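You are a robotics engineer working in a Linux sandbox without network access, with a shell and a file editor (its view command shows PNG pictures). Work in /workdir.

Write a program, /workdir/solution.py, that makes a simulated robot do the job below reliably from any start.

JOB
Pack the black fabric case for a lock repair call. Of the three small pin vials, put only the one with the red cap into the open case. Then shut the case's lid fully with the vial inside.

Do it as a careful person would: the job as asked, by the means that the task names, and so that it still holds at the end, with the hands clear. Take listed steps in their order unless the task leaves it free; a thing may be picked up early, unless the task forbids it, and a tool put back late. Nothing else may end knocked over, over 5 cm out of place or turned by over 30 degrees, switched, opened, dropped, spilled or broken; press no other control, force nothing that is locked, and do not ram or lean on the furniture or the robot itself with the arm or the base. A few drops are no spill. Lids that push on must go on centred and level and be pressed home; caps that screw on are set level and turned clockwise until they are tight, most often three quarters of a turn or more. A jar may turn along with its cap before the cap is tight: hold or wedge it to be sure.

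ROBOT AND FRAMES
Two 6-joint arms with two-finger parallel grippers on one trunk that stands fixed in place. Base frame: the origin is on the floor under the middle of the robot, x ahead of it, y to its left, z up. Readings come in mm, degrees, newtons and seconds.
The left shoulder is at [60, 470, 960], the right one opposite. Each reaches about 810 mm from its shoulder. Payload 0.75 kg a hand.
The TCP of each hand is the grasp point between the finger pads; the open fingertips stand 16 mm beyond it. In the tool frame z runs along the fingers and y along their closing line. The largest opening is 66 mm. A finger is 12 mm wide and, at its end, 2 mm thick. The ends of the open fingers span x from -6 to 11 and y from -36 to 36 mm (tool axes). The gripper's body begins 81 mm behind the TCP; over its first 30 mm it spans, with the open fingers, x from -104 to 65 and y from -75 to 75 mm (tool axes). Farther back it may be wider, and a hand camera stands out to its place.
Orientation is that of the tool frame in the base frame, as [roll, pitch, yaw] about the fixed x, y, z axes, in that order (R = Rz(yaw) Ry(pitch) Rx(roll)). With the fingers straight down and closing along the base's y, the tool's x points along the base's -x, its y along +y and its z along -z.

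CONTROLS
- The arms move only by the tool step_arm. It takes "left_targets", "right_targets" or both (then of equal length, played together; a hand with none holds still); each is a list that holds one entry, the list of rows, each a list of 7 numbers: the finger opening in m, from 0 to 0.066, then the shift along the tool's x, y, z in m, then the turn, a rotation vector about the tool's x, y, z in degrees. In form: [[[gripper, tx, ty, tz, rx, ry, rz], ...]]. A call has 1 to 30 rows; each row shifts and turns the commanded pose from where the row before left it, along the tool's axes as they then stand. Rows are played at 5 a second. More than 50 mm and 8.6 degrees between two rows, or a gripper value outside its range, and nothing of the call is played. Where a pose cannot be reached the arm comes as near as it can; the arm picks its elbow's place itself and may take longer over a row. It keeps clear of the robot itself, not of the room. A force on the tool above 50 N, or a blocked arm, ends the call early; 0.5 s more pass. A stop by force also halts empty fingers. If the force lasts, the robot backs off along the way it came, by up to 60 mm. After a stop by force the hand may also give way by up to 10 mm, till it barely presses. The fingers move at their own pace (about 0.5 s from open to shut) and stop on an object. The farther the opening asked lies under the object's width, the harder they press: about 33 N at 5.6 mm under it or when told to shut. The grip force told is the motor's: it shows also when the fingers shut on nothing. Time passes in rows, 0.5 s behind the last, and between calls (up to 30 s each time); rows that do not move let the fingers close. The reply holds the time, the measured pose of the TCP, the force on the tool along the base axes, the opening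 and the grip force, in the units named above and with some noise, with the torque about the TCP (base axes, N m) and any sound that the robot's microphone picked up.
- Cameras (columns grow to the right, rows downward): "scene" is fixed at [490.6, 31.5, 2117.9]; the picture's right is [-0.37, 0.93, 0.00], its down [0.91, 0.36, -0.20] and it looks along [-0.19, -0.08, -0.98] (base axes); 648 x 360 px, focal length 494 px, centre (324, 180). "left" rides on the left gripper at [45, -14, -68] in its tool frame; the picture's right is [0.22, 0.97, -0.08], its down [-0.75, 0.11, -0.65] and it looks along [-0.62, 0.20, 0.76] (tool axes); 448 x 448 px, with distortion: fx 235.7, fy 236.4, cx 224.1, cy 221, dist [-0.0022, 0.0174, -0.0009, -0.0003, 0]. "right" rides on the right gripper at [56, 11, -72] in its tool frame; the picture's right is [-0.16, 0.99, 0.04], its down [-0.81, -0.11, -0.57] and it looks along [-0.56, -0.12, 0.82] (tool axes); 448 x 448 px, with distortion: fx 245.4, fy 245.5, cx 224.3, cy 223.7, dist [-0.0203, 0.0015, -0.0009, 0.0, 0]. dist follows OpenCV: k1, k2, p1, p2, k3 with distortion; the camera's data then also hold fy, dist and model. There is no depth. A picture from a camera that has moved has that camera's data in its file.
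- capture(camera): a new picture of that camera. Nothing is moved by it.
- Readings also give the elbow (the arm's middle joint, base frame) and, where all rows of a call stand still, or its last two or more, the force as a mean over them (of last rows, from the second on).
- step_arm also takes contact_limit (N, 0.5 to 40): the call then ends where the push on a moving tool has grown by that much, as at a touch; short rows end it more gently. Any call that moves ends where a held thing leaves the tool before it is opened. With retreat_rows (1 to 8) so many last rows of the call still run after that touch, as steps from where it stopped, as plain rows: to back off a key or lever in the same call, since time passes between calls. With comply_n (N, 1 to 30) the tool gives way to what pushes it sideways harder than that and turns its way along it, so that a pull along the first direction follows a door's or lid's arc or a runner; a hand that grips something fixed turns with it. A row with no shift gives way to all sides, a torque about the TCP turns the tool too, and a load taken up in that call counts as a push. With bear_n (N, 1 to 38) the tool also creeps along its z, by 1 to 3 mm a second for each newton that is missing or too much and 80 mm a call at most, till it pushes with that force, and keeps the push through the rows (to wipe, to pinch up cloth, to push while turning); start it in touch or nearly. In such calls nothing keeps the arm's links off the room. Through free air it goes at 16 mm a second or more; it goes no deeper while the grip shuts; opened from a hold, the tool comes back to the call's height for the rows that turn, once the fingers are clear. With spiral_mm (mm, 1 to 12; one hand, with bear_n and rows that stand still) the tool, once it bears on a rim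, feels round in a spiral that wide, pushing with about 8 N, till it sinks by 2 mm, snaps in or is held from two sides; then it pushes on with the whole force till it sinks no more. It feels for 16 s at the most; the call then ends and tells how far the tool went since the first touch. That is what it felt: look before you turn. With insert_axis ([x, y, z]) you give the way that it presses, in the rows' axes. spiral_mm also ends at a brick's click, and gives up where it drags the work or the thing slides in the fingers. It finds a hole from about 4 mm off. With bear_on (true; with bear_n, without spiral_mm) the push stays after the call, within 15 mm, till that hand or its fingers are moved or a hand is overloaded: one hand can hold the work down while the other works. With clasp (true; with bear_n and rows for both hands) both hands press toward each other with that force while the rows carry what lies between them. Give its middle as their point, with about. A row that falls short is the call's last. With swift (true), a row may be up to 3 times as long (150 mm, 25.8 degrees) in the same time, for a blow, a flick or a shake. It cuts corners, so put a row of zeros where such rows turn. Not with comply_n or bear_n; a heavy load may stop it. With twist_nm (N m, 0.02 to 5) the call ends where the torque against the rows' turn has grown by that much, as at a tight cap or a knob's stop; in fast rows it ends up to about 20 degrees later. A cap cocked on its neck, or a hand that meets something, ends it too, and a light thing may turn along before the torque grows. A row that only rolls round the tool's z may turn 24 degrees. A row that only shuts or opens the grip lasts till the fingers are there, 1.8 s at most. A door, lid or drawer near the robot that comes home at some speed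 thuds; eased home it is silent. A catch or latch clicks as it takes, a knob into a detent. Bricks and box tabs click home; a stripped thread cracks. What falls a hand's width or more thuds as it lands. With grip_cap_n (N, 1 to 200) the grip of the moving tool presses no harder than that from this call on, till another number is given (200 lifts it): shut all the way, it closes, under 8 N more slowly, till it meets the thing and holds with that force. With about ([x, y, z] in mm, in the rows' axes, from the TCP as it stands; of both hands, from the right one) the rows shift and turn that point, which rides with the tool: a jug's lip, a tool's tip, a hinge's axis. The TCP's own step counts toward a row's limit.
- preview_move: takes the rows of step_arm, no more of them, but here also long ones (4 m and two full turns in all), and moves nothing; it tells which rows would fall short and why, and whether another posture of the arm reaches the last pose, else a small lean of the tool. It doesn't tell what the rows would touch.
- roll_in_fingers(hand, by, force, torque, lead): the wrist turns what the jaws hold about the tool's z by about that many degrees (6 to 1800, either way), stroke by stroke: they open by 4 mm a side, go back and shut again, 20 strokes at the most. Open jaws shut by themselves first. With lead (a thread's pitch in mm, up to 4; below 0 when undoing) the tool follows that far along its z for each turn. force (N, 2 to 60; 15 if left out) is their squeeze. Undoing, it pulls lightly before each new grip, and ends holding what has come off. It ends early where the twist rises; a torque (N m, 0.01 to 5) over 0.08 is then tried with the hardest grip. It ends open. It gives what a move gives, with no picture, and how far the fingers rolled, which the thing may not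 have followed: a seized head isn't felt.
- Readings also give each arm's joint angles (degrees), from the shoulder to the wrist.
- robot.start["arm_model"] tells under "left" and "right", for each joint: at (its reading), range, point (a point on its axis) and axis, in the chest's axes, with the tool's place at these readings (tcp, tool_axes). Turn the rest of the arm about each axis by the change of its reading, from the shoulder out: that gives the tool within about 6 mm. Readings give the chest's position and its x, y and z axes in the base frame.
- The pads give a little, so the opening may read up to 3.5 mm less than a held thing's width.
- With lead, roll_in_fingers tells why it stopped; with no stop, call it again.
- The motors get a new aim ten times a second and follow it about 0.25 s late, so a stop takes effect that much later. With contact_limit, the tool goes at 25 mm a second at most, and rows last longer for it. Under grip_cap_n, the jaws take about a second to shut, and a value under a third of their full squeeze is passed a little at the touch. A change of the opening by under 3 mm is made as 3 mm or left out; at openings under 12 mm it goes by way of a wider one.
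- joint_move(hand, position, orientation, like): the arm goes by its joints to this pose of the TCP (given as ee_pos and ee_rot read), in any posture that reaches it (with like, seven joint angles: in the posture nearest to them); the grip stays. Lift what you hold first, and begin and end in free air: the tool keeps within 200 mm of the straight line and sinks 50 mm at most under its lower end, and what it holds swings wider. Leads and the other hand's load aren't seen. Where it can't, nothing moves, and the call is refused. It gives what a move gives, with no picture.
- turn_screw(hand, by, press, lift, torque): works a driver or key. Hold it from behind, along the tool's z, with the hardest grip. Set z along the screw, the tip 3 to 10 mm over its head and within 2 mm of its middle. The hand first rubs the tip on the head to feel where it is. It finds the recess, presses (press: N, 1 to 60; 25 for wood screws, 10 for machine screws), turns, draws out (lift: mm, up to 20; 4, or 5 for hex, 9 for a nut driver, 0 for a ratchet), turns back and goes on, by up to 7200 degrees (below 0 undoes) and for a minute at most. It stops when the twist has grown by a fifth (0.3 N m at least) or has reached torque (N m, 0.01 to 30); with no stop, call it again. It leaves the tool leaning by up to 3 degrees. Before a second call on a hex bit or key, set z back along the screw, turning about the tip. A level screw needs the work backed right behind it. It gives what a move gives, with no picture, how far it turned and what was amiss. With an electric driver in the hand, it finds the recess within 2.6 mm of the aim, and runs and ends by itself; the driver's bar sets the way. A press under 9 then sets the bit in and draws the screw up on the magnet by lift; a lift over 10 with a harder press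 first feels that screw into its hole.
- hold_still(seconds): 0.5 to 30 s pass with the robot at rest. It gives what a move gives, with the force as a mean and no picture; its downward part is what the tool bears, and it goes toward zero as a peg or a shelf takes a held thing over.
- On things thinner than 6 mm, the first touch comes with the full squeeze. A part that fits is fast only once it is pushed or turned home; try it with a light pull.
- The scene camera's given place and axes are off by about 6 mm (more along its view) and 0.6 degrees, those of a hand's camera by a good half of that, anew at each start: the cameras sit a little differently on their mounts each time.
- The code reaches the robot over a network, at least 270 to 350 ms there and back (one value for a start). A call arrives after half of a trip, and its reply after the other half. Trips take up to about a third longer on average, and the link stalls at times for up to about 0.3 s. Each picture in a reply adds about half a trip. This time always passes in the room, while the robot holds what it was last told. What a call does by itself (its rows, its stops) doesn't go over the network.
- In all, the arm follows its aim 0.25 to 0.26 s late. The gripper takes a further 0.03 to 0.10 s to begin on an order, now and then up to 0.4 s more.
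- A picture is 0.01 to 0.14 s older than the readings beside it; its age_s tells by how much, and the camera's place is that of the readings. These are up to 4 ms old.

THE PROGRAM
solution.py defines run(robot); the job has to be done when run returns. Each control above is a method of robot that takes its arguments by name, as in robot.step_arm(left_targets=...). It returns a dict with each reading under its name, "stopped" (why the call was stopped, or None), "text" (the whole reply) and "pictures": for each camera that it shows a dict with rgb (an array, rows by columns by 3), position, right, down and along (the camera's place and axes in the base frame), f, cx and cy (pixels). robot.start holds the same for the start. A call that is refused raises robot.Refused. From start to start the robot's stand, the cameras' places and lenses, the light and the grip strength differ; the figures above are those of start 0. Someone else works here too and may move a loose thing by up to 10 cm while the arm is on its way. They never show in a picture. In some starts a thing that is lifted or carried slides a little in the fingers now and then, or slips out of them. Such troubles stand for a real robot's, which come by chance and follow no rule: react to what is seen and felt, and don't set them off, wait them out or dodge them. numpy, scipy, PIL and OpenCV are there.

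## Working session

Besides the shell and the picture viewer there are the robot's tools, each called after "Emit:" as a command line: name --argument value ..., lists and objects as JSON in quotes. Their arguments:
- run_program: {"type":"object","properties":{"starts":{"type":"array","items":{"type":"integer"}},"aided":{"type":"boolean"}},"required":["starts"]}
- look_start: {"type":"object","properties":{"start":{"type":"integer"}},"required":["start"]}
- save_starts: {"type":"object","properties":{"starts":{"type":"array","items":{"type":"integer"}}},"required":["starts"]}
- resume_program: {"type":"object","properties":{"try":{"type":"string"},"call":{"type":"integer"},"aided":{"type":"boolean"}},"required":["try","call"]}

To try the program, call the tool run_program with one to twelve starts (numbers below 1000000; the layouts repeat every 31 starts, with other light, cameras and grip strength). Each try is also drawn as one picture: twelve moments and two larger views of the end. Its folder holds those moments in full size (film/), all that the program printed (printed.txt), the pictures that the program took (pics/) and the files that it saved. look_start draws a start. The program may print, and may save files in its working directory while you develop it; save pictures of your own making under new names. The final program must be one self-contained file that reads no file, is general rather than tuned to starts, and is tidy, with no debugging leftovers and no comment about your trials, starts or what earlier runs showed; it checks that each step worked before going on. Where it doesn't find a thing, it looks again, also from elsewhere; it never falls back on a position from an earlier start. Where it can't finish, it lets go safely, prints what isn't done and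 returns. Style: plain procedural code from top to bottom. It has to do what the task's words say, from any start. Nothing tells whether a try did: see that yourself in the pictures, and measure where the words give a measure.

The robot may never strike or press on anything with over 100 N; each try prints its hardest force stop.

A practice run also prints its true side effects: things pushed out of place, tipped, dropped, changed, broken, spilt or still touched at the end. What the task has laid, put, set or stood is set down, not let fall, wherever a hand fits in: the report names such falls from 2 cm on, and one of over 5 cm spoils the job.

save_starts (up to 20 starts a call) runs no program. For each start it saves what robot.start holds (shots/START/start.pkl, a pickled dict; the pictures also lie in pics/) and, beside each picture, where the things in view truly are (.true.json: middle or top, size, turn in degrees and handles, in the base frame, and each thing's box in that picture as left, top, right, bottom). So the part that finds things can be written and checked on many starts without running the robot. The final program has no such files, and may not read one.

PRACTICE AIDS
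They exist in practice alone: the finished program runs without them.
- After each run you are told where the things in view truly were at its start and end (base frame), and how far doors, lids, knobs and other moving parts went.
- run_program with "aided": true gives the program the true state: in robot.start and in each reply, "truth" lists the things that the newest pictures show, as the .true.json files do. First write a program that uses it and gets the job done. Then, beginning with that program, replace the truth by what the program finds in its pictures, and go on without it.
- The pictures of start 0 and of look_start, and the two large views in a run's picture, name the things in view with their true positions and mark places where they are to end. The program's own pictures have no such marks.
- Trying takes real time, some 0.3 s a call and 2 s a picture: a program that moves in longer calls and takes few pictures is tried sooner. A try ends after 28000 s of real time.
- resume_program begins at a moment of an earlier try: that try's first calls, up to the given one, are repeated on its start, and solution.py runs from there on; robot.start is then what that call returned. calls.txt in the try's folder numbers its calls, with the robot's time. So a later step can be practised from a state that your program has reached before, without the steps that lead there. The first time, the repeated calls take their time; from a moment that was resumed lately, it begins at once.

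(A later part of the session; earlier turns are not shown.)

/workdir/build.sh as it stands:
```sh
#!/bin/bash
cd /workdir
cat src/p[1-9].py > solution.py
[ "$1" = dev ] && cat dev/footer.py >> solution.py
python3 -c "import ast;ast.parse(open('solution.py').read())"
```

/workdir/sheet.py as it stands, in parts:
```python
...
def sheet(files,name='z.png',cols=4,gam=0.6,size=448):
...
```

```bash
cd /workdir && cat src/p5.py dev/footer.py dev/show.sh
```

```text
# ---------------------------------------------------------------- moving

def read(job, reply):
    """Take over the readings of a reply, and listen for the lid's catch."""
    for arm in job.arms:
        if arm.side + "_ee_pos" in reply:
            arm.pose = shift(reply[arm.side + "_ee_pos"])
            arm.pose[:3, :3] = Rotation.from_euler("xyz", reply[arm.side + "_ee_rot"], degrees=True).as_matrix()
            arm.width = reply[arm.side + "_grip_width"]
    job.clicked |= any("click" in line for line in reply["text"].splitlines() if line.startswith("heard"))
    return reply


def hand_view(arm, picture):
    """The view of a hand's camera, whose place is found anew from all its pictures of the open fingers."""
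    view = as_view(picture)
    if arm.width > OPEN - 1.5:
        arm.finger_slopes.append(slopes(view.shade))
        in_tool = SimpleNamespace(lens=view.lens, pose=arm.camera)
        arm.camera_offset = camera_offset(in_tool, np.mean(arm.finger_slopes, axis=0))
    view.pose = shift(arm.pose[:3, :3] @ arm.camera_offset) @ view.pose
    return view


def look(job, arm=None):
    """A new view from the arm's camera, or else from the scene camera."""
    camera = "scene" if arm is None else arm.side
    picture = read(job, job.robot.capture(camera=camera))["pictures"][camera]
    return as_view(picture) if arm is None else hand_view(arm, picture)


def play(job, arm, aims, **options):
    """One call that leads the arm through the aims; checks that it ran to its end and that no vial was lost."""
    steps = map(step_between, [arm.aim] + aims, aims)
    rows = [[arm.opening / 1000, *(offset / 1000).tolist(), *twist.tolist()] for offset, twist in steps]
    reply = read(job, job.robot.step_arm(**{arm.side + "_targets": [rows]}, **options))
    offset, twist = step_between(aims[-1], arm.pose)
    astray = not options and (np.linalg.norm(offset) > 50 or np.linalg.norm(twist) > 12)
    trouble = reply["stopped"] or (("out of reach" in reply["text"] or astray) and "fell short of its aim")
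    arm.aim = arm.pose if trouble else aims[-1]
    if job.holder is not None and job.holder.width < 10:
        job.holder = None
        raise Setback("the vial slipped out of the fingers")
    if trouble:
        raise Setback(f"the {arm.side} arm {trouble}")


def move(job, arm, poses, pace=25):
    """Lead the arm's aim through the poses, at most pace mm a row."""
    aims = [arm.aim]
    for pose in poses:
        start, (offset, twist) = aims[-1], step_between(aims[-1], pose)
        count = int(max(np.linalg.norm(offset) / pace, np.linalg.norm(twist) / 7)) + 1
        aims += [start @ shift(offset * k / count) @ turn(twist * k / count) for k in range(1, count + 1)]
    aims += [aims[-1]] * 2
    for first in range(1, len(aims), 30):
        play(job, arm, aims[first:first + 30])


def travel(job, arm, goal):
    move(job, arm, way_to(job, arm, goal)[1:], pace=35)


def settle(job, arm, goal, within=2.5):
    """Bring the measured pose to goal, which is near: the soft joints come to rest off their aim."""
    for _ in range(6):
        error = goal[:3, 3] - arm.pose[:3, 3]
        twist = step_between(arm.pose, goal)[1]
        twist *= np.linalg.norm(twist) > 3
        if np.linalg.norm(error) < within and not twist.any():
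            return
        move(job, arm, [shift(error) @ arm.aim @ turn(twist)], pace=10)


def set_fingers(job, arm, opening):
    arm.opening = opening
    move(job, arm, [arm.aim])


def bear_down(job, arm, force, lowest):
    """Creep straight down until the tool rests on something with that force, which has to be above lowest."""
    for _ in range(15):
        height = arm.pose[2, 3]
        play(job, arm, [arm.aim] * 10, bear_n=force, insert_axis=(-arm.pose[2, :3]).tolist())
        arm.aim = shift((arm.pose[2, 3] - arm.aim[2, 3]) * Z) @ arm.aim
        if height - arm.pose[2, 3] < 1.5:
            return
        if arm.pose[2, 3] < lowest:
            break
    raise Setback(f"the {arm.side} hand came to no rest on its way down")


def is_parked(arm):
    return np.linalg.norm((arm.pose - arm.home)[:3, 3]) < 40


def park(job, arm):
    if not is_parked(arm):
        travel(job, arm, arm.home)


def draw_back(job, arm):
    """Open an empty hand and take it out of the way; a hand that holds the vial stays over the cart."""
    if is_parked(arm):
        return
    if arm is not job.holder:
        set_fingers(job, arm, OPEN)
    steps = np.outer([20, 40, 60], Z)
    courses = np.array([arm.aim @ shift(-steps), shift(steps) @ arm.aim])
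    ease, gap = rate(job, arm, courses, arm.opening)
    if clearance(job, arm, joints_for(arm, arm.pose), arm.opening) < 45 and ease.max() > 0:
        move(job, arm, courses[(gap + [5, 0]).argmax()], pace=12)
    if arm is not job.holder:
        park(job, arm)



# ---- development logging
import pickle as _pk, traceback as _tb
_L=[]; _D={'depth':0,'truth':None,'n':0,'t':0}
def _p(*a): _L.append('%3d %5.1f '%(_D['n'],_D['t'])+'  '*_D['depth']+' '.join(str(x) for x in a))
def _I(x,k=0): return np.round(x,k).tolist() if k else np.round(x).astype(int).tolist()
def _wrap(name,after=None,before=True):
    if name not in globals(): return
    f=globals()[name]
    def g(*a,**k):
        if before: _p('>',name,*[x.side for x in a if hasattr(x,'side')])
        _D['depth']+=1
        try: r=f(*a,**k)
        except Setback as e:
            if not hasattr(e,'seen'): e.seen=1; _p('SETBACK',e)
            raise
        finally: _D['depth']-=1
        if after:
            try: _p(' ',name,after(r,*a,**k))
            except Exception as e: _p('logfail',name,repr(e))
        return r
    globals()[name]=g
def _tv(v):
    t=[x for x in _D['truth'] or [] if x['name']=='pin vial']
    if not t: return ''
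    x=min(t,key=lambda x:np.linalg.norm(x['centre']-v.pose[:3,3]))
    return f"true {x['centre']} {x['size'][1:]} tilt {x['tilt']}"
def _sv(v,job,arm,*a,**k):
    return f"{_I(v.pose[:3,3])} in tool {_I(local(arm.pose,v.pose[:3,3]),1)} axis {_I(v.pose[:3,2]@arm.pose[:3,:3],2)} size {v.width:.1f} {v.length:.1f} misfit {v.misfit:.1f} {list(getattr(v,'parts',''))} cam {_I(arm.camera_offset,1)} {_tv(v)}"
def _piv(): return [(x['pivot'],x['now']) for x in _D['truth'] or [] if 'pivot' in x]
def _case(job):
    c=job.case
    return 'no case' if c is None else f"case {_I(c.pose[:3,3])} {np.degrees(np.arctan2(c.pose[1,0],c.pose[0,0])):.0f} lid {c.lid:.0f} fit {_I(find_case.last[1],2)} "+str([(x['pivot'],x['now']) for x in _D['truth'] or [] if 'pivot' in x])
_wrap('move',lambda r,job,arm,*a,**k:f"{arm.side[0]} {_I(arm.pose[:3,3],1)} lag {_I((arm.pose-arm.aim)[:3,3])} w {arm.width} F{_I(_D.get(arm.side,0))} {_D.pop('heard','')}",False)
_wrap('bear_down',lambda r,job,arm,f,low:f"{arm.side[0]} {f}N {_I(arm.pose[:3,3],1)} tilt {tilt_of(arm.pose):.0f} low {low:.0f} w {arm.width} F{_I(_D.get(arm.side,0))} {_D.pop('heard','')}",False)
_wrap('settle',lambda r,job,arm,goal,**k:f"err {_I((arm.pose-goal)[:3,3],1)}",False)
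for _n in ('sight_vial','sight_held_vial'): _wrap(_n,_sv,False)
_wrap('locate_vials',lambda r,job:f"vial {_I(job.vial.pose[:3,3])} {_I(job.vial.pose[:3,2],2)} {_tv(job.vial)} others {_I(job.others)}",False)
for _n in ('locate_case','check_case_unmoved'): _wrap(_n,lambda r,job:_case(job),False)
for _n in ('plan_pick','plan_set_down','plan_hand_over','plan_lid_grip','plan_press'):
    _wrap(_n,lambda r,*a,**k:None if r is None else {k:(v.side if hasattr(v,'side') else _I(v[:3,3]) if np.ndim(v)==2 else round(float(v),1)) for k,v in vars(r).items() if np.ndim(v) in (0,2)},False)
for _n in ('pick','hand_over','set_down','park','swing_lid','press_lid','draw_back','put_back','shut_lid','pack_vial'): _wrap(_n)
_wrap('sight_lid',lambda r,job,arm,*a,**k:f"fit {find_lid.last[0]:.2f} {_I(find_lid.last[1],1)} cam {_I(arm.camera_offset,1)} {_piv()}",False)
class _R:
    def __init__(s,r): s.r=r; s.start=r.start; s.Refused=r.Refused
    def __getattr__(s,n):
        def call(**k):
            x=getattr(s.r,n)(**k); _D['n']+=1; _D['t']=x.get('time_s',_D['t'])
            for h in SIDES: _D[h]=x.get(h+'_wrist_force',_D.get(h,0))
            if x.get('truth'): _D['truth']=x['truth']
            h=[l for l in x['text'].split('\n') if not l.startswith(('left_','right_','left joints','right joints','chest','time'))]
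            if h and n!='capture': _D['heard']=_D.get('heard','')+' | '.join(h)[:200]
            return x
        return call
_run=run
def run(robot):
    try: _run(_R(robot))
    except Exception as e:
        _p(_tb.format_exc()); print('EXC',repr(e))
    open('dbg.txt','w').write('\n'.join(_L)+'\n')
#!/bin/bash
# short view of a dbg file
grep -v "Trace\|File\|\^\^" /workdir/runs/$1/dbg.txt | grep -v "  move \| > park" | sed 's/  */ /g; s/, /,/g' | cut -c1-${2:-190}
```

```bash
cd /workdir && cat src/p6.py
```

```text
# ---------------------------------------------------------------- the job

def set_up(robot):
    chest = pointing(robot.start["chest position"], *np.array(robot.start["chest axes"], float)[[2, 0]])
    job = SimpleNamespace(robot=robot, arms=[], holder=None, clicked=False, cart=None, case=None, vial=None, others=[], tried=[],
                          size=SimpleNamespace(width=VIAL_WIDTH, length=VIAL_LENGTH))
    for side in SIDES:
        model = robot.start["arm_model"][side]
        shoulder, elbow, wrist, tool = moved(chest, np.array([model["point"][k] for k in (1, 3, 5)] + [model["tcp"]]))
        upper, fore, hand = np.linalg.norm([elbow - shoulder, wrist - elbow, tool - wrist], axis=1)
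        job.arms.append(SimpleNamespace(side=side, shoulder=shoulder, upper=upper, fore=fore, hand=hand, opening=OPEN,
                                        finger_slopes=[], camera_offset=np.zeros(3)))
    read(job, robot.start)
    for arm in job.arms:
        arm.home = arm.aim = arm.pose
        arm.camera = np.linalg.inv(arm.pose) @ as_view(robot.start["pictures"][arm.side]).pose
        hand_view(arm, robot.start["pictures"][arm.side])
    return job


def search(job, find, name):
    """What find makes of the scene camera's view, or else of the views of the hands, held high."""
    for _ in range(2):
        found = find(look(job))
        if found is not None:
            return found
    for arm in job.arms:
        if arm is job.holder:
            continue
        for inward, ahead in ((-15, 0), (25, 0), (60, 0), (60, 120), (25, 120)):
            swung = shift(arm.shoulder) @ turn(Z, -inward * np.sign(arm.shoulder[1])) @ shift(-arm.shoulder)
            travel(job, arm, swung @ shift(ahead, 0, 150) @ arm.home @ turn(Y, 25))
            found = find(look(job, arm))
            if found is not None:
                break
        park(job, arm)
        if found is not None:
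            return found
    raise Setback(f"no camera shows {name}")


def locate_case(job):
    if job.cart is None:
        job.cart = search(job, lambda view: find_cart(view, job.arms[0].shoulder[2]), "the cart")
    job.case = search(job, lambda view: find_case(view, job.cart, job.case), "the case")


def locate_vials(job):
    view = look(job)
    job.others = np.array([on_level(view, patch.mean(axis=0), job.cart[2, 3] + 15) for patch in vial_patches(view, job.cart)])
    job.vial = search(job, lambda view: find_vial(view, job.cart, job.cart[2, 3], job.size, doubts()), "the red-capped vial")
    job.others = np.array([place for place in job.others if distance(place, job.vial.pose[:3, 3]) > 30])


def vial_is_in_case(job):
    return outside(local(job.case.pose, job.vial.pose[:3, 3]), CASE, CORNER) < -WALL


def check_case_unmoved(job):
    case = find_case(look(job), job.cart, job.case)
    if case is not None and distance(case.pose[:3, 3], job.case.pose[:3, 3]) > 15:
        job.case.pose = case.pose
        raise Setback("the case is no longer where it was")


def sight_vial(job, arm, level, doubt, near=None):
    vial = find_vial(look(job, arm), job.cart, level, job.size, doubt, is_standing(job.vial))
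    if vial is None:
        raise Setback("the hand's camera doesn't show the vial")
    if near is not None and not lies_like(vial, near, 20):
        raise Setback("the vial is no longer where it was")
    return vial


def lies_like(vial, other, within):
    return distance(vial.pose[:3, 3], other.pose[:3, 3]) < within and vial.pose[:3, 2] @ other.pose[:3, 2] > 0.9


def close_on_vial(job, arm, vial, grip):
    set_fingers(job, arm, 0)
    if abs(arm.width - (vial.length if is_by_ends(grip) else BODY_WIDTH * vial.width)) > 8:
        raise Setback(f"the {arm.side} hand missed the vial")
    job.holder, job.grip = arm, grip


def reach_for_vial(job, level):
    """Bring a hand over the vial; gives the plan and the vial as that hand sees it."""
    for _ in range(3):
        plan = plan_pick(job)
        park(job, other_arm(job, plan.arm))
        set_fingers(job, plan.arm, OPEN)
        travel(job, plan.arm, plan.start)
        vial = sight_vial(job, plan.arm, level, doubts())
        if lies_like(vial, job.vial, 40):
            return plan, vial
        job.vial = vial
    raise Setback("the vial is no longer where it was")


def pick(job):
    level = job.cart[2, 3] + FLOOR * vial_is_in_case(job)
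    plan, vial = reach_for_vial(job, level)
    arm, to_grasp = plan.arm, shift(-job.vial.pose[:3, 3]) @ plan.pose
    settle(job, arm, shift(vial.pose[:3, 3]) @ to_grasp @ shift(-38 * Z), within=4)
    vial = sight_vial(job, arm, level, doubts(), near=vial)
    settle(job, arm, shift(vial.pose[:3, 3] + 20 * Z) @ to_grasp, within=5)
    bottom = vial.pose[2, 3] - (vial.length if is_standing(vial) else vial.width) / 2
    bear_down(job, arm, 3, bottom + FINGERTIP - 25)
    level = moved(arm.pose, np.array([[x, 0, FINGERTIP] for x in TIP_EDGES]))[:, 2].min() - 1
    if level > bottom + 18:
        raise Setback("a finger came down on something above the mat")
    for _ in range(3):
        vial = sight_vial(job, arm, level, doubts(level=1.5), near=vial)
        grasp = shift(vial.pose[:3, 3] + 1.5 * Z) @ to_grasp
        if np.linalg.norm((grasp - arm.pose)[:3, 3]) < 3.5:
            break
        settle(job, arm, grasp)
    close_on_vial(job, arm, vial, plan.grip)
    job.vial = job.size = vial
    move(job, arm, [shift(15 * Z) @ arm.aim, shift((plan.start - plan.pose)[:3, 3]) @ arm.aim], pace=12)


def sight_held_vial(job, taker, guess):
    vial = find_held_vial(look(job, taker), guess)
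    if vial is None:
        raise Setback("the other hand's camera doesn't show the vial")
    return vial


def hand_over(job):
    """Pass the vial to the other hand, where the raised lid keeps the first out of the tray."""
    giver = job.holder
    taker = other_arm(job, giver)
    plan = plan_hand_over(job, giver, taker)
    travel(job, giver, plan.offer)
    vial = SimpleNamespace(pose=giver.pose @ np.linalg.inv(job.grip), width=job.vial.width, length=job.vial.length)
    set_fingers(job, taker, OPEN)
    travel(job, taker, vial.pose @ plan.grip @ shift(-85 * Z))
    for back in (50, 20, 0, 0):
        seen = sight_held_vial(job, taker, vial)
        vial.pose = shift((seen.pose - vial.pose)[:3, 3]) @ vial.pose
        settle(job, taker, vial.pose @ plan.grip @ shift(-back * Z), within=3)
    close_on_vial(job, taker, vial, plan.grip)
    set_fingers(job, giver, OPEN)
    move(job, giver, [giver.aim @ shift(-70 * Z)], pace=12)
    park(job, giver)


def set_down(job, plan):
    arm = job.holder
    job.tried.append(plan.pose)
    travel(job, arm, shift(75 * Z) @ plan.pose)
    check_case_unmoved(job)
    settle(job, arm, shift(50 * Z) @ plan.pose, within=8)
    bear_down(job, arm, 3, plan.pose[2, 3] - 50)
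    move(job, arm, [shift(5 * Z) @ arm.aim])
    job.holder = None
    set_fingers(job, arm, min(arm.width + 16, OPEN))
    move(job, arm, [shift(75 * Z) @ arm.aim], pace=12)
    park(job, arm)


def pack_vial(job):
    if job.holder is None:
        locate_case(job)
        locate_vials(job)
        if vial_is_in_case(job):
            return
        pick(job)
    plan = plan_set_down(job, job.holder, tray_spots(job))
    if plan is None or plan.gap < 25:
        hand_over(job)
        plan = plan_set_down(job, job.holder, tray_spots(job))
    if plan is None:
        raise Setback("the hand cannot get into the case")
    set_down(job, plan)
    locate_case(job)
    locate_vials(job)
    if not vial_is_in_case(job):
        raise Setback("the vial is not in the case")


def sight_lid(job, arm, guess):
    lid = find_lid(look(job, arm), guess)
    if lid is None:
        raise Setback("the hand's camera doesn't show the lid")
    return lid


def swing_lid(job):
    """Grip the lid by one end, so that the light case cannot slide away, and ease it down."""
    plan = plan_lid_grip(job)
    arm, lid = plan.arm, lid_pose(job.case.pose, job.case.lid)
    expected = lid @ plan.grip
    set_fingers(job, arm, OPEN)
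    travel(job, arm, plan.start)
    check_case_unmoved(job)
    for back in (55, 45):
        lid = sight_lid(job, arm, lid)
        settle(job, arm, lid @ plan.grip @ shift(-back * Z), within=3)
    settle(job, arm, lid @ plan.grip, within=4)
    set_fingers(job, arm, 0)
    if abs(arm.width - LID) > 8:
        raise Setback("the fingers missed the lid")
    offset, twist = shift((arm.aim - expected)[:3, 3]), turn(step_between(expected, arm.aim)[1])
    gripped, guided = (offset @ poses @ twist for poses in lid_course(job.case, plan.grip))
    job.clicked = False
    job.case.lid = LID_LEFT
    move(job, arm, gripped[1:], pace=6)
    set_fingers(job, arm, OPEN)
    move(job, arm, guided, pace=5)
    park(job, arm)


def press_lid(job):
    plan = plan_press(job)
    arm = plan.arm
    set_fingers(job, arm, 0)
    travel(job, arm, shift(70 * Z) @ plan.pose)
    check_case_unmoved(job)
    settle(job, arm, shift(50 * Z) @ plan.pose, within=8)
    for force in (4, 15, 26, 38):
        bear_down(job, arm, force, job.cart[2, 3] + HINGE[2] + LID - 25)
        if job.clicked:
            break
    move(job, arm, [shift(70 * Z) @ arm.aim], pace=12)
    job.case.lid = 0
    park(job, arm)


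def shut_lid(job):
    locate_case(job)
    if job.case.lid > 35:
        swing_lid(job)
        locate_case(job)
    if job.case.lid > 35:
        raise Setback("the lid still stands open")
    if not job.clicked:
        press_lid(job)
    if not job.clicked:
        raise Setback("the lid's catch has not clicked")


def put_back(job):
    """Rest a vial that cannot be packed on a free part of the mat."""
    if job.holder is not None:
        spots = moved(job.cart, grid([-130, -60, 10], np.arange(-240, 241, 60), [0]))
        plan = plan_set_down(job, job.holder, spots[outside(local(job.case.pose, spots), CASE) > 40])
        if plan is None:
            raise Setback("there is no free place for the vial")
        set_down(job, plan)


def persist(job, step, tries):
    """Run the step until it works, drawing the hands back after each setback; tells whether it did."""
    for _ in range(tries):
        try:
            step(job)
            return True
        except (Setback, job.robot.Refused) as trouble:
            print(f"Setback: {trouble}.")
        for arm in sorted(job.arms, key=lambda arm: arm is job.holder):
            try:
                draw_back(job, arm)
            except (Setback, job.robot.Refused) as trouble:
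                print(f"Setback while drawing back: {trouble}.")
    return False


def run(robot):
    job = set_up(robot)
    if not persist(job, pack_vial, 8):
        persist(job, put_back, 3)
        print("Not done: the red-capped vial is not in the case, and the lid is still open.")
    elif not persist(job, shut_lid, 5):
        print("Not done: the red-capped vial is in the case, but the lid has not clicked shut.")
    else:
        print("Done: the red-capped vial is in the case, and the lid has clicked shut.")
```

```bash
cd /workdir && ./build.sh dev && ls runs | tail -8
```

```text
008_start1
008_start24
009_start0
010_start0
011_start14
011_start18
011_start20
011_start3
```

Emit:
run_program --starts '[3,20,15,25,0,14]' --aided true

```text
start 3: the program ran to its end; ended at 207 s after 88 calls; force stops 0; side effects: none; picture: runs/012_start3/film.png
truly, at the start (base frame, mm): pin vial middle [418.0, 169.0, 977.0], turned 3.0 degrees; programmer case top [482.0, -98.0, 970.0], turned 3.0 degrees; programmer case lid middle [474.0, 58.0, 1084.0], turned to 110.0 degrees (shut 0.0, open 110.0); pin vial middle [473.0, 262.0, 977.0], turned 3.0 degrees; pin vial middle [538.0, 176.0, 977.0], turned 3.0 degrees
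truly, at the end (base frame, mm): programmer case lid middle [478.0, -100.0, 1026.0], turned to -0.0 degrees (shut 0.0, open 110.0); pin vial middle [473.0, 262.0, 977.0], turned 3.0 degrees; pin vial middle [538.0, 176.0, 977.0], turned 3.0 degrees; programmer case middle [478.0, -100.0, 979.0], turned 1.0 degrees
truly, parts that move: programmer case lid turns from 0 (shut) to 110 (open) degrees: 110 at the start, -0 to 110 on the way, -0 at the end; top tool cabinet drawer slides from 0 (shut) to 375 (open) mm: 0 at the start, 0 to 0 on the way, 0 at the end; second tool cabinet drawer slides from 0 (shut) to 375 (open) mm: 0 at the start, 0 to 0 on the way, 0 at the end; third tool cabinet drawer slides from 0 (shut) to 375 (open) mm: 0 at the start, 0 to 0 on the way, 0 at the end; fourth tool cabinet drawer slides from 0 (shut) to 375 (open) mm: 0 at the start, 0 to 0 on the way, 0 at the end
Done: the red-capped vial is in the case, and the lid has clicked shut.

start 20: the program ran to its end; ended at 320 s after 162 calls; force stops 1, the hardest at 50 N; side effects: none; picture: runs/012_start20/film.png
truly, at the start (base frame, mm): pin vial middle [634.0, 207.0, 976.0], turned -38.0 degrees; programmer case top [493.0, -53.0, 978.0], turned -38.0 degrees; programmer case lid middle [589.0, 69.0, 1092.0], turned to 110.0 degrees (shut 0.0, open 110.0)
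truly, at the end (base frame, mm): programmer case lid middle [463.0, -83.0, 1034.0], turned to -0.0 degrees (shut 0.0, open 110.0)
truly, parts that move: programmer case lid turns from 0 (shut) to 110 (open) degrees: 110 at the start, -0 to 110 on the way, -0 at the end; top tool cabinet drawer slides from 0 (shut) to 375 (open) mm: 0 at the start, 0 to 0 on the way, 0 at the end; second tool cabinet drawer slides from 0 (shut) to 375 (open) mm: 0 at the start, 0 to 0 on the way, 0 at the end; third tool cabinet drawer slides from 0 (shut) to 375 (open) mm: 0 at the start, 0 to 0 on the way, 0 at the end
Setback: the vial is no longer where it was.
Setback: the left arm fell short of its aim.
Setback while drawing back: the left arm stopped in row 4 (left hand): the force on the tool passed its limit at 50 N (the readings are from after the stop); the commanded pose is now the measured one.
Setback: the left arm fell short of its aim.
Setback: the vial is no longer where it was.
Done: the red-capped vial is in the case, and the lid has clicked shut.

start 15: the program ran to its end; ended at 175 s after 76 calls; force stops 0; side effects: none; picture: runs/012_start15/film.png
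truly, at the start (base frame, mm): pin vial middle [425.0, 221.0, 977.0], turned 6.0 degrees; programmer case top [506.0, -42.0, 968.0], turned 6.0 degrees; programmer case lid middle [488.0, 113.0, 1083.0], turned to 110.0 degrees (shut 0.0, open 110.0); pin vial middle [475.0, 317.0, 977.0], turned 6.0 degrees; pin vial middle [545.0, 235.0, 977.0], turned 6.0 degrees
truly, at the end (base frame, mm): programmer case lid middle [501.0, -46.0, 1024.0], turned to -0.0 degrees (shut 0.0, open 110.0); pin vial middle [475.0, 317.0, 977.0], turned 6.0 degrees; pin vial middle [545.0, 235.0, 977.0], turned 6.0 degrees
truly, parts that move: programmer case lid turns from 0 (shut) to 110 (open) degrees: 110 at the start, -0 to 110 on the way, -0 at the end; top tool cabinet drawer slides from 0 (shut) to 375 (open) mm: 0 at the start, 0 to 0 on the way, 0 at the end; second tool cabinet drawer slides from 0 (shut) to 375 (open) mm: 0 at the start, 0 to 0 on the way, 0 at the end; third tool cabinet drawer slides from 0 (shut) to 375 (open) mm: 0 at the start, 0 to 0 on the way, 0 at the end; fourth tool cabinet drawer slides from 0 (shut) to 375 (open) mm: 0 at the start, 0 to 0 on the way, 0 at the end
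Done: the red-capped vial is in the case, and the lid has clicked shut.

start 25: the program ran to its end; ended at 165 s after 74 calls; force stops 0; side effects: none; picture: runs/012_start25/film.png
truly, at the start (base frame, mm): pin vial middle [463.0, 119.0, 988.0], turned -6.0 degrees; programmer case top [486.0, -155.0, 981.0], turned -6.0 degrees; programmer case lid middle [501.0, 0.0, 1095.0], turned to 110.0 degrees (shut 0.0, open 110.0); pin vial middle [532.0, 202.0, 988.0], turned -6.0 degrees; programmer case middle [486.0, -155.0, 990.0], turned -6.0 degrees
truly, at the end (base frame, mm): programmer case lid middle [488.0, -151.0, 1037.0], turned to -0.0 degrees (shut 0.0, open 110.0); pin vial middle [532.0, 202.0, 988.0], turned -6.0 degrees; programmer case middle [488.0, -150.0, 990.0], turned -4.0 degrees
truly, parts that move: programmer case lid turns from 0 (shut) to 110 (open) degrees: 110 at the start, -0 to 110 on the way, -0 at the end; top tool cabinet drawer slides from 0 (shut) to 375 (open) mm: 0 at the start, 0 to 0 on the way, 0 at the end; second tool cabinet drawer slides from 0 (shut) to 375 (open) mm: 0 at the start, 0 to 0 on the way, 0 at the end; third tool cabinet drawer slides from 0 (shut) to 375 (open) mm: 0 at the start, 0 to 0 on the way, 0 at the end; fourth tool cabinet drawer slides from 0 (shut) to 375 (open) mm: 0 at the start, 0 to 0 on the way, 0 at the end
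Done: the red-capped vial is in the case, and the lid has clicked shut.

start 0: the program ran to its end; ended at 170 s after 77 calls; force stops 0; side effects: none; picture: runs/012_start0/film.png
truly, at the start (base frame, mm): pin vial middle [392.0, 142.0, 974.0], turned -1.0 degrees; programmer case top [437.0, -148.0, 976.0], turned -1.0 degrees; programmer case lid middle [440.0, 8.0, 1090.0], turned to 110.0 degrees (shut 0.0, open 110.0); pin vial middle [454.0, 231.0, 974.0], turned -1.0 degrees; programmer case middle [437.0, -148.0, 985.0], turned -1.0 degrees; pin vial middle [512.0, 140.0, 974.0], turned -1.0 degrees
truly, at the end (base frame, mm): pin vial middle [394.0, -159.0, 986.0], turned 92.0 degrees; programmer case lid middle [431.0, -145.0, 1032.0], turned to -0.0 degrees (shut 0.0, open 110.0); pin vial middle [454.0, 231.0, 974.0], turned -1.0 degrees; programmer case middle [431.0, -145.0, 985.0], turned 1.0 degrees; pin vial middle [512.0, 140.0, 974.0], turned -1.0 degrees
truly, parts that move: programmer case lid turns from 0 (shut) to 110 (open) degrees: 110 at the start, -0 to 110 on the way, -0 at the end; top tool cabinet drawer slides from 0 (shut) to 375 (open) mm: 0 at the start, 0 to 0 on the way, 0 at the end; second tool cabinet drawer slides from 0 (shut) to 375 (open) mm: 0 at the start, 0 to 0 on the way, 0 at the end; third tool cabinet drawer slides from 0 (shut) to 375 (open) mm: 0 at the start, 0 to 0 on the way, 0 at the end; fourth tool cabinet drawer slides from 0 (shut) to 375 (open) mm: 0 at the start, 0 to 0 on the way, 0 at the end
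Done: the red-capped vial is in the case, and the lid has clicked shut.

start 14: the program ran to its end; ended at 153 s after 66 calls; force stops 0; side effects: none; picture: runs/012_start14/film.png
truly, at the start (base frame, mm): pin vial middle [524.0, 191.0, 965.0], turned -5.0 degrees; programmer case top [550.0, -104.0, 965.0], turned -5.0 degrees; programmer case lid middle [562.0, 40.0, 1086.0], turned to 102.7 degrees (shut 0.0, open 110.0); pin vial middle [592.0, 276.0, 965.0], turned -5.0 degrees
truly, at the end (base frame, mm): programmer case lid middle [551.0, -107.0, 1021.0], turned to -0.0 degrees (shut 0.0, open 110.0); pin vial middle [592.0, 276.0, 965.0], turned -5.0 degrees
truly, parts that move: programmer case lid turns from 0 (shut) to 110 (open) degrees: 102.7 at the start, -0 to 103 on the way, -0 at the end; top tool cabinet drawer slides from 0 (shut) to 375 (open) mm: 0 at the start, 0 to 0 on the way, 0 at the end; second tool cabinet drawer slides from 0 (shut) to 375 (open) mm: 0 at the start, 0 to 0 on the way, 0 at the end; third tool cabinet drawer slides from 0 (shut) to 375 (open) mm: 0 at the start, 0 to 0 on the way, 0 at the end; fourth tool cabinet drawer slides from 0 (shut) to 375 (open) mm: 0 at the start, 0 to 0 on the way, 0 at the end
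Done: the red-capped vial is in the case, and the lid has clicked shut.
```

```bash
cd /workdir && dev/show.sh 012_start20 | head -120
```

```text
 0 0.0 > pack_vial
 2 0.0 locate_case case [490,-65,978] -38 lid 111 fit [1.1,1.1,0.94,1.1] [([554.0,24.0,1009.0],110.0)]
 4 0.0 locate_vials vial [631,193,991] [0.61,0.79,0.01] true [634.0,207.0,976.0] [22.0,44.0] tilt 90 others [[733,225,993],[726,121,993]]
 4 0.0 > pick
 4 0.0 plan_pick {'arm': 'left','grip': [3,-7,0],'pose': [626,198,994],'start': [614,238,1059],'gap': 37.0,'worth': 74.0,'ease': 9.0}
 8 12.5 sight_vial [632,209,979] in tool [-7.2,14.1,83.1] axis [-0.13,-0.99,-0.05] size 20.9 42.4 misfit 5.7 [] cam [-2.9,7.0,8.2] true [634.0,207.0,976.0] [22.0,44.0] tilt 90
 12 19.5 settle err [-1.1,-0.3,-1.4]
 13 19.5 sight_vial [634,214,974] in tool [3.4,-6.4,46.5] axis [-0.15,-0.99,-0.02] size 20.8 42.4 misfit 7.5 [] cam [-2.7,7.1,8.0] true [634.0,207.0,976.0] [22.0,44.0] tilt 90
 16 24.8 settle err [0.5,-0.3,-2.1]
 18 30.4 bear_down l 3N [629.4,219.2,983.1] tilt 30 low 955 w 65.9 F[7,-2,12] 
 19 30.4 SETBACK the vial is no longer where it was
 19 30.4 > draw_back left
 23 43.3 > draw_back right
 23 43.3 > pack_vial
 24 43.3 locate_case case [490,-65,978] -39 lid 111 fit [1.09,1.08,0.94,1.09,1.08] [([554.0,24.0,1009.0],110.0)]
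 26 43.3 locate_vials vial [631,193,991] [0.59,0.81,0.02] true [634.0,207.0,976.0] [22.0,44.0] tilt 90 others [[733,225,993],[726,121,993]]
 26 43.3 > pick
 26 43.3 plan_pick {'arm': 'left','grip': [7,1,0],'pose': [632,193,998],'start': [602,240,1063],'gap': 33.4,'worth': 72.4,'ease': 14.0}
 30 55.0 sight_vial [628,214,974] in tool [6.2,-7.3,87.6] axis [0.18,0.98,0.01] size 20.4 42.8 misfit 8.3 [] cam [-2.4,6.9,7.2] true [634.0,207.0,976.0] [22.0,44.0] tilt 90
 32 59.2 settle err [0.4,-0.1,-1.8]
 33 59.2 sight_vial [632,216,971] in tool [3.6,4.4,45.5] axis [0.21,0.98,0.01] size 20.5 43.1 misfit 8.3 [] cam [-2.4,6.9,7.4] true [634.0,207.0,976.0] [22.0,44.0] tilt 90
 34 61.6 settle err [-1.4,0.5,-4.2]
 36 67.2 bear_down l 3N [632.8,216.3,986.3] tilt 31 low 952 w 65.9 F[12,-3,20] 
 37 67.2 sight_vial [632,219,974] in tool [8.1,1.6,9.7] axis [0.22,0.98,0.01] size 19.1 41.0 misfit 12.2 [] cam [-2.6,6.9,7.5] true [634.0,207.0,976.0] [22.0,44.0] tilt 90
 43 76.3 settle err [-0.2,-1.5,3.4]
 44 76.3 sight_vial [632,219,974] in tool [8.2,1.3,9.8] axis [0.22,0.98,-0.01] size 19.0 40.5 misfit 13.0 [] cam [-2.6,7.0,7.6] true [634.0,207.0,976.0] [22.0,44.0] tilt 90
 50 85.4 settle err [0.1,-1.7,3.5]
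 51 85.4 sight_vial [633,218,974] in tool [7.1,1.5,10.0] axis [0.2,0.98,-0.01] size 19.1 40.9 misfit 13.1 [] cam [-2.7,7.2,8.1] true [634.0,207.0,976.0] [22.0,44.0] tilt 90
 52 87.4 SETBACK the left arm fell short of its aim
 52 87.4 > draw_back left
 54 90.3 SETBACK the left arm stopped in row 4 (left hand): the force on the tool passed its limit at 50 N (the readings are from after the stop); the commanded pose is now the measured one
 54 90.3 > draw_back right
 54 90.3 > pack_vial
 55 90.3 locate_case case [490,-65,978] -39 lid 110 fit [1.09,1.09,0.94,1.09,1.09] [([554.0,24.0,1009.0],110.0)]
 59 97.2 SETBACK the left arm fell short of its aim
 59 97.2 > draw_back left
 62 107.1 > draw_back right
 62 107.1 > pack_vial
 63 107.1 locate_case case [490,-65,978] -39 lid 111 fit [1.08,1.08,0.93,1.08,1.08] [([554.0,24.0,1009.0],110.0)]
 65 107.1 locate_vials vial [631,193,991] [0.6,0.8,0.01] true [634.0,207.0,976.0] [22.0,44.0] tilt 90 others [[733,225,993],[726,121,993]]
 65 107.1 > pick
 65 107.1 plan_pick {'arm': 'left','grip': [3,-7,0],'pose': [626,197,994],'start': [621,220,1059],'gap': 36.0,'worth': 64.6,'ease': 7.9}
 69 118.8 sight_vial [627,206,980] in tool [-36.4,10.4,94.5] axis [-0.13,-0.99,0.01] size 21.2 42.1 misfit 5.5 [] cam [-2.7,7.0,7.8] true [634.0,207.0,976.0] [22.0,44.0] tilt 90
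 74 128.1 settle err [0.6,-0.7,-0.8]
 75 128.1 sight_vial [633,215,973] in tool [0.3,-10.8,49.0] axis [-0.14,-0.99,-0.01] size 20.8 42.1 misfit 7.2 [] cam [-2.7,7.2,8.0] true [634.0,207.0,976.0] [22.0,44.0] tilt 90
 77 132.1 settle err [1.7,-0.1,3.4]
 79 137.7 bear_down l 3N [631.9,217.8,983.0] tilt 32 low 954 w 66.0 F[13,-5,16] stops so far: 1,the hardest at 50 Nstops so far: 1,the hardest at 50 N
 80 137.7 sight_vial [643,223,976] in tool [0.9,-10.1,9.2] axis [-0.14,-0.99,0.01] size 20.2 24.6 misfit 77.8 [] cam [-2.5,7.0,7.4] true [634.0,207.0,976.0] [22.0,44.0] tilt 90
 86 147.2 settle err [0.4,-1.9,2.2]
 87 147.2 SETBACK the vial is no longer where it was
 87 147.2 > draw_back left
 91 162.1 > draw_back right
 91 162.1 > pack_vial
 92 162.1 locate_case case [490,-65,978] -38 lid 111 fit [1.08,1.08,0.94,1.08,1.08] [([554.0,24.0,1009.0],110.0)]
 94 162.1 locate_vials vial [641,207,990] [0.8,0.6,0.02] true [644.0,220.0,976.0] [22.0,44.0] tilt 90 others [[733,225,993],[726,121,993]]
 94 162.1 > pick
 94 162.1 plan_pick {'arm': 'left','grip': [3,-7,0],'pose': [637,212,993],'start': [615,242,1058],'gap': 37.6,'worth': 67.1,'ease': 8.1}
 98 173.8 sight_vial [639,223,979] in tool [-1.6,-8.0,76.4] axis [-0.14,-0.99,0.01] size 21.1 42.3 misfit 6.2 [] cam [-2.6,6.9,7.4] true [644.0,220.0,976.0] [22.0,44.0] tilt 90
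 99 176.4 settle err [1.4,-1.5,0.6]
100 176.4 sight_vial [643,224,979] in tool [3.1,-2.9,44.5] axis [-0.13,-0.99,0.03] size 21.0 42.7 misfit 6.7 [] cam [-2.6,6.9,7.4] true [644.0,220.0,976.0] [22.0,44.0] tilt 90
101 178.8 settle err [2.2,1.2,2.3]
103 184.4 bear_down l 3N [643.3,231.0,987.2] tilt 32 low 960 w 65.8 F[-14,6,3] stops so far: 1,the hardest at 50 Nstops so far: 1,the hardest at 50 N
104 184.4 sight_vial [647,225,982] in tool [2.8,0.4,8.3] axis [-0.13,-0.99,0.05] size 20.4 40.9 misfit 6.1 [] cam [-2.6,7.0,7.5] true [644.0,220.0,976.0] [22.0,44.0] tilt 90
106 189.5 plan_set_down {'pose': [408,-45,1008],'gap': 14.7,'ease': 25.1}
106 189.5 > hand_over
106 189.5 plan_hand_over {'offer': [438,15,1278],'grip': [0,6,4],'merit': 26.0,'gap': 150.5,'ease': 24.2}
112 208.0 sight_held_vial [427,-13,1253] in tool [-4.3,2.0,71.6] axis [-0.99,-0.06,-0.14] size 20.4 40.9 misfit 7.9 ['cap','base'] cam [-1.0,-3.0,3.5] true [432.0,-7.0,1249.0] [22.0,44.0] ti
113 210.2 settle err [1.1,-0.0,-0.4]
114 210.2 sight_held_vial [427,-11,1253] in tool [4.3,2.6,57.0] axis [-0.99,-0.06,-0.13] size 20.4 40.9 misfit 8.9 ['cap','base'] cam [-1.0,-3.0,3.7] true [432.0,-7.0,1249.0] [22.0,44.0] til
115 212.8 settle err [-0.4,0.3,-1.3]
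116 212.8 sight_held_vial [427,-10,1252] in tool [3.8,1.5,26.5] axis [-0.99,-0.06,-0.12] size 20.4 40.9 misfit 12.4 ['cap','base'] cam [-1.0,-3.0,3.6] true [432.0,-7.0,1249.0] [22.0,44.0] ti
117 215.2 settle err [0.7,-0.0,-1.1]
118 215.2 sight_held_vial [426,-9,1251] in tool [4.5,1.5,6.7] axis [-0.99,-0.06,-0.11] size 20.4 40.9 misfit 15.7 ['cap','base'] cam [-1.1,-3.0,3.7] true [432.0,-7.0,1249.0] [22.0,44.0] tilt
118 215.2 settle err [0.8,-1.2,-0.5]
123 230.0 plan_set_down {'pose': [447,-45,1009],'gap': 24.6,'ease': 20.3}
123 230.0 > set_down
126 238.5 check_case_unmoved case [490,-65,978] -38 lid 111 fit [0.92,0.92,0.77,0.92,0.92] [([554.0,24.0,1009.0],110.0)]
127 240.8 settle err [1.8,0.4,-1.6]
130 249.4 bear_down r 3N [450.2,-43.1,1001.8] tilt 30 low 959 w 19.3 F[4,4,7] stops so far: 1,the hardest at 50 Nstops so far: 1,the hardest at 50 Nstops so far: 1,the hardest at 50 N
136 263.5 locate_case case [485,-69,978] -39 lid 110 fit [1.08,1.08,0.94,0.92,0.93] [([549.0,20.0,1009.0],110.0)]
138 263.5 locate_vials vial [452,-62,995] [-0.52,0.85,-0.01] true [456.0,-50.0,988.0] [22.0,44.0] tilt 90 others [[733,225,993],[726,121,993]]
138 263.5 > shut_lid
139 263.5 locate_case case [485,-69,978] -39 lid 111 fit [1.06,1.06,0.93,0.93,1.06] [([549.0,20.0,1009.0],110.0)]
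139 263.5 > swing_lid
139 263.5 plan_lid_grip {'arm': 'left','grip': [-122,-30,18],'start': [443,191,1173],'worth': 28.7,'ease': 15.2,'gap': 40.3}
143 275.7 check_case_unmoved case [485,-69,978] -39 lid 111 fit [1.08,1.09,0.94,0.92,1.08] [([549.0,20.0,1009.0],110.0)]
144 275.7 sight_lid fit 1.21 [31.8,-17.3,4.7,-9.9,-3.3,1.3] cam [-2.6,7.0,7.5] [([549.0,20.0,1009.0],110.0)]
146 280.9 settle err [0.7,1.2,-0.9]
147 280.9 sight_lid fit 1.86 [-1.9,9.5,-8.1,-1.2,-0.0,0.5] cam [-2.6,7.0,7.5] [([549.0,20.0,1009.0],110.0)]
150 285.9 settle err [1.0,-0.9,-1.9]
154 292.6 settle err [0.6,-0.4,0.2]
162 319.4 locate_case case [460,-95,978] -42 lid 2 fit [0.42,0.42,0.43,0.43,0.18,0.98,1.03,0.45,0.17,0.16,0.13] [([529.0,-9.0,1009.0],-0.0)]
```

View /workdir/runs/012_start20/film.png

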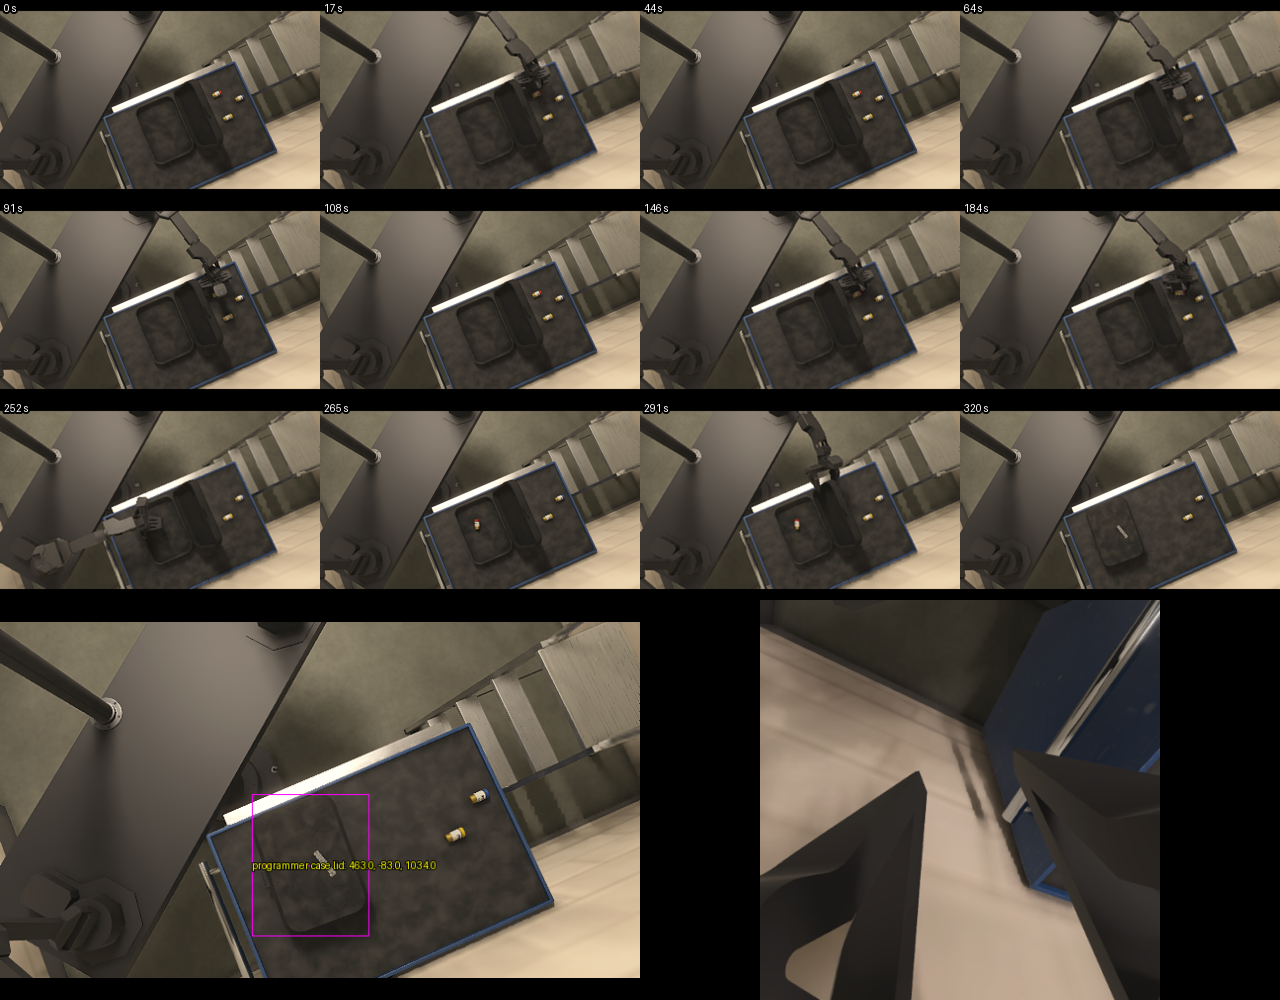

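```bash
cd /workdir && sed -n '/^ 36 /,/^ 55 /p' runs/012_start20/dbg.txt | cut -c1-150; sed -n '/^147 /,$p' runs/012_start20/dbg.txt | cut -c1-150; ls runs/012_start20/pics | tr '\n' ' '; cat sheet.py
```

```text
 36  67.2       bear_down l 3N [632.8, 216.3, 986.3] tilt 31 low 952 w 65.9 F[12, -3, 20] 
 37  67.2       sight_vial [632, 219, 974] in tool [8.1, 1.6, 9.7] axis [0.22, 0.98, 0.01] size 19.1 41.0 misfit 12.2 [] cam [-2.6, 6.9, 7.5] true [63
 38  69.2         move l [632.8, 216.5, 986.3] lag [1, -1, 3] w 65.9 F[12, -5, 21] 
 39  70.6         move l [632.9, 216.5, 986.3] lag [1, -3, 7] w 66.0 F[8, -2, 21] 
 40  72.1         move l [632.8, 216.6, 986.2] lag [1, -4, 10] w 66.0 F[9, -3, 22] 
 41  73.5         move l [632.9, 216.7, 986.1] lag [1, -6, 14] w 66.0 F[7, -4, 24] 
 42  74.9         move l [632.8, 216.8, 986.1] lag [1, -8, 17] w 66.0 F[7, -4, 26] 
 43  76.3         move l [632.7, 216.9, 986.2] lag [0, -9, 20] w 66.0 F[9, -4, 27] 
 43  76.3       settle err [-0.2, -1.5, 3.4]
 44  76.3       sight_vial [632, 219, 974] in tool [8.2, 1.3, 9.8] axis [0.22, 0.98, -0.01] size 19.0 40.5 misfit 13.0 [] cam [-2.6, 7.0, 7.6] true [6
 45  78.3         move l [632.9, 216.5, 986.5] lag [0, -11, 24] w 66.0 F[-25, 6, 12] 
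 46  79.7         move l [632.8, 216.5, 986.4] lag [0, -13, 28] w 66.0 F[6, -6, 26] 
 47  81.1         move l [633.0, 216.4, 986.2] lag [0, -15, 32] w 66.0 F[12, -7, 34] 
 48  82.6         move l [633.1, 216.4, 986.1] lag [0, -17, 35] w 66.0 F[11, -7, 35] 
 49  84.0         move l [633.1, 216.5, 986.1] lag [0, -19, 39] w 66.0 F[11, -10, 38] 
 50  85.4         move l [633.1, 216.7, 986.0] lag [0, -20, 43] w 66.0 F[13, -11, 39] 
 50  85.4       settle err [0.1, -1.7, 3.5]
 51  85.4       sight_vial [633, 218, 974] in tool [7.1, 1.5, 10.0] axis [0.2, 0.98, -0.01] size 19.1 40.9 misfit 13.1 [] cam [-2.7, 7.2, 8.1] true [6
 52  87.4         SETBACK the left arm fell short of its aim
 52  87.4 > draw_back left
 53  88.8     move l [633.1, 216.7, 986.0] lag [0, 0, 0] w 66.0 F[11, -11, 41] 
 54  90.3     SETBACK the left arm stopped in row 4 (left hand): the force on the tool passed its limit at 50 N (the readings are from after the stop)
 54  90.3 > draw_back right
 54  90.3 > pack_vial
 55  90.3     locate_case case [490, -65, 978] -39 lid 110 fit [1.09, 1.09, 0.94, 1.09, 1.09] [([554.0, 24.0, 1009.0], 110.0)]
147 280.9       sight_lid fit 1.86 [-1.9, 9.5, -8.1, -1.2, -0.0, 0.5] cam [-2.6, 7.0, 7.5] [([549.0, 20.0, 1009.0], 110.0)]
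148 283.1         move l [475.3, 180.4, 1135.5] lag [-6, 7, -15] w 65.8 F[-7, 3, -6] stops so far: 1, the hardest at 50 N
149 284.5         move l [474.0, 179.6, 1135.7] lag [-5, 6, -19] w 65.8 F[-7, 3, -7] stops so far: 1, the hardest at 50 N
150 285.9         move l [474.1, 179.6, 1137.8] lag [-4, 5, -21] w 65.8 F[-5, 2, -9] stops so far: 1, the hardest at 50 N
150 285.9       settle err [1.0, -0.9, -1.9]
151 288.1         move l [491.5, 148.7, 1128.7] lag [-9, 5, -11] w 65.8 F[-14, 9, -4] stops so far: 1, the hardest at 50 N
152 289.8         move l [496.1, 145.8, 1122.4] lag [-9, 3, -7] w 65.8 F[-7, 4, 1] stops so far: 1, the hardest at 50 N
153 291.2         move l [497.1, 146.8, 1122.7] lag [-9, 1, -3] w 65.8 F[2, -2, 8] stops so far: 1, the hardest at 50 N
154 292.6         move l [497.0, 148.0, 1118.7] lag [-8, 1, -3] w 65.8 F[2, 0, 7] stops so far: 1, the hardest at 50 N
154 292.6       settle err [0.6, -0.4, 0.2]
155 294.2       move l [498.0, 149.0, 1117.8] lag [-7, 2, -4] w 35.0 F[4, -2, 8] stops so far: 1, the hardest at 50 N
157 302.6       move l [413.4, 44.5, 1104.7] lag [-4, 7, -8] w 34.3 F[-6, 16, -1] stops so far: 1, the hardest at 50 Nstops so far: 1, the hardest at 
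158 304.2       move l [413.1, 43.3, 1101.2] lag [-4, 6, -11] w 66.0 F[-4, 14, -3] stops so far: 1, the hardest at 50 N
159 310.9       move l [337.7, 55.7, 1046.9] lag [-2, 0, -27] w 66.0 F[6, -17, -2] heard: click | stops so far: 1, the hardest at 50 N
159 310.9     > park left
161 319.4         move l [294.1, 473.6, 1133.8] lag [-6, 4, -24] w 66.0 F[2, -2, -10] stops so far: 1, the hardest at 50 Nstops so far: 1, the hardest
162 319.4     locate_case case [460, -95, 978] -42 lid 2 fit [0.42, 0.42, 0.43, 0.43, 0.18, 0.98, 1.03, 0.45, 0.17, 0.16, 0.13] [([529.0, -9.0, 1009.0
000_left.json 000_left.png 000_right.json 000_right.png 000_scene.json 000_scene.png 001_scene.json 001_scene.png 002_scene.json 002_scene.png 003_scene.json 003_scene.png 004_scene.json 004_scene.png 009_left.json 009_left.png 015_left.json 015_left.png 023_left.json 023_left.png 030_scene.json 030_scene.png 031_scene.json 031_scene.png 032_scene.json 032_scene.png 037_left.json 037_left.png 041_left.json 041_left.png 046_left.json 046_left.png 055_left.json 055_left.png 063_left.json 063_left.png 068_scene.json 068_scene.png 069_scene.json 069_scene.png 070_scene.json 070_scene.png 071_scene.json 071_scene.png 078_scene.json 078_scene.png 079_scene.json 079_scene.png 080_scene.json 080_scene.png 085_left.json 085_left.png 092_left.json 092_left.png 099_left.json 099_left.png 107_left.json 107_left.png 113_scene.json 113_scene.png 114_scene.json 114_scene.png 115_scene.json 115_scene.png 120_left.json 120_left.png 122_left.json 122_left.png 127_left.json 127_left.png 137_right.json 137_right.png 139_right.json 139_right.png 141_right.json 141_right.png 143_right.json 143_right.png 153_scene.json 153_scene.png 164_scene.json 164_scene.png 165_scene.json 165_scene.png 166_scene.json 166_scene.png 167_scene.json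 167_scene.png 171_scene.json 171_scene.png 172_left.json 172_left.png 175_left.json 175_left.png 192_scene.json 192_scene.png import sys,glob,cv2,numpy as np,os
def g(im,gam=0.6): return (255*(im/255.)**gam).astype(np.uint8)
def sheet(files,name='z.png',cols=4,gam=0.6,size=448):
    ims=[]
    for f in files:
        im=g(cv2.imread(f),gam)
        if im.shape[1]!=im.shape[0]:
            c=np.zeros((648,648,3),np.uint8); c[:360]=im; im=c
        im=cv2.resize(im,(size,size),interpolation=cv2.INTER_AREA if size<im.shape[0] else cv2.INTER_CUBIC)
        cv2.putText(im,os.path.basename(f)[:-4],(3,15),0,0.5,(0,255,255),1); ims.append(im)
    while len(ims)%cols: ims.append(ims[0]*0)
    cv2.imwrite(name,np.vstack([np.hstack(ims[i:i+cols]) for i in range(0,len(ims),cols)]))
if __name__=='__main__':
    fs=sorted(sum([glob.glob(a) for a in sys.argv[1:]],[]))
    sheet(fs)
```

```bash
cd /workdir && python3 -c "
from sheet import *
d='runs/012_start20/pics/'
sheet([d+x+'_left.png' for x in ['015','023','046','092','099','107','127','175']],cols=4,size=360)"
```

```text
(no output)
```

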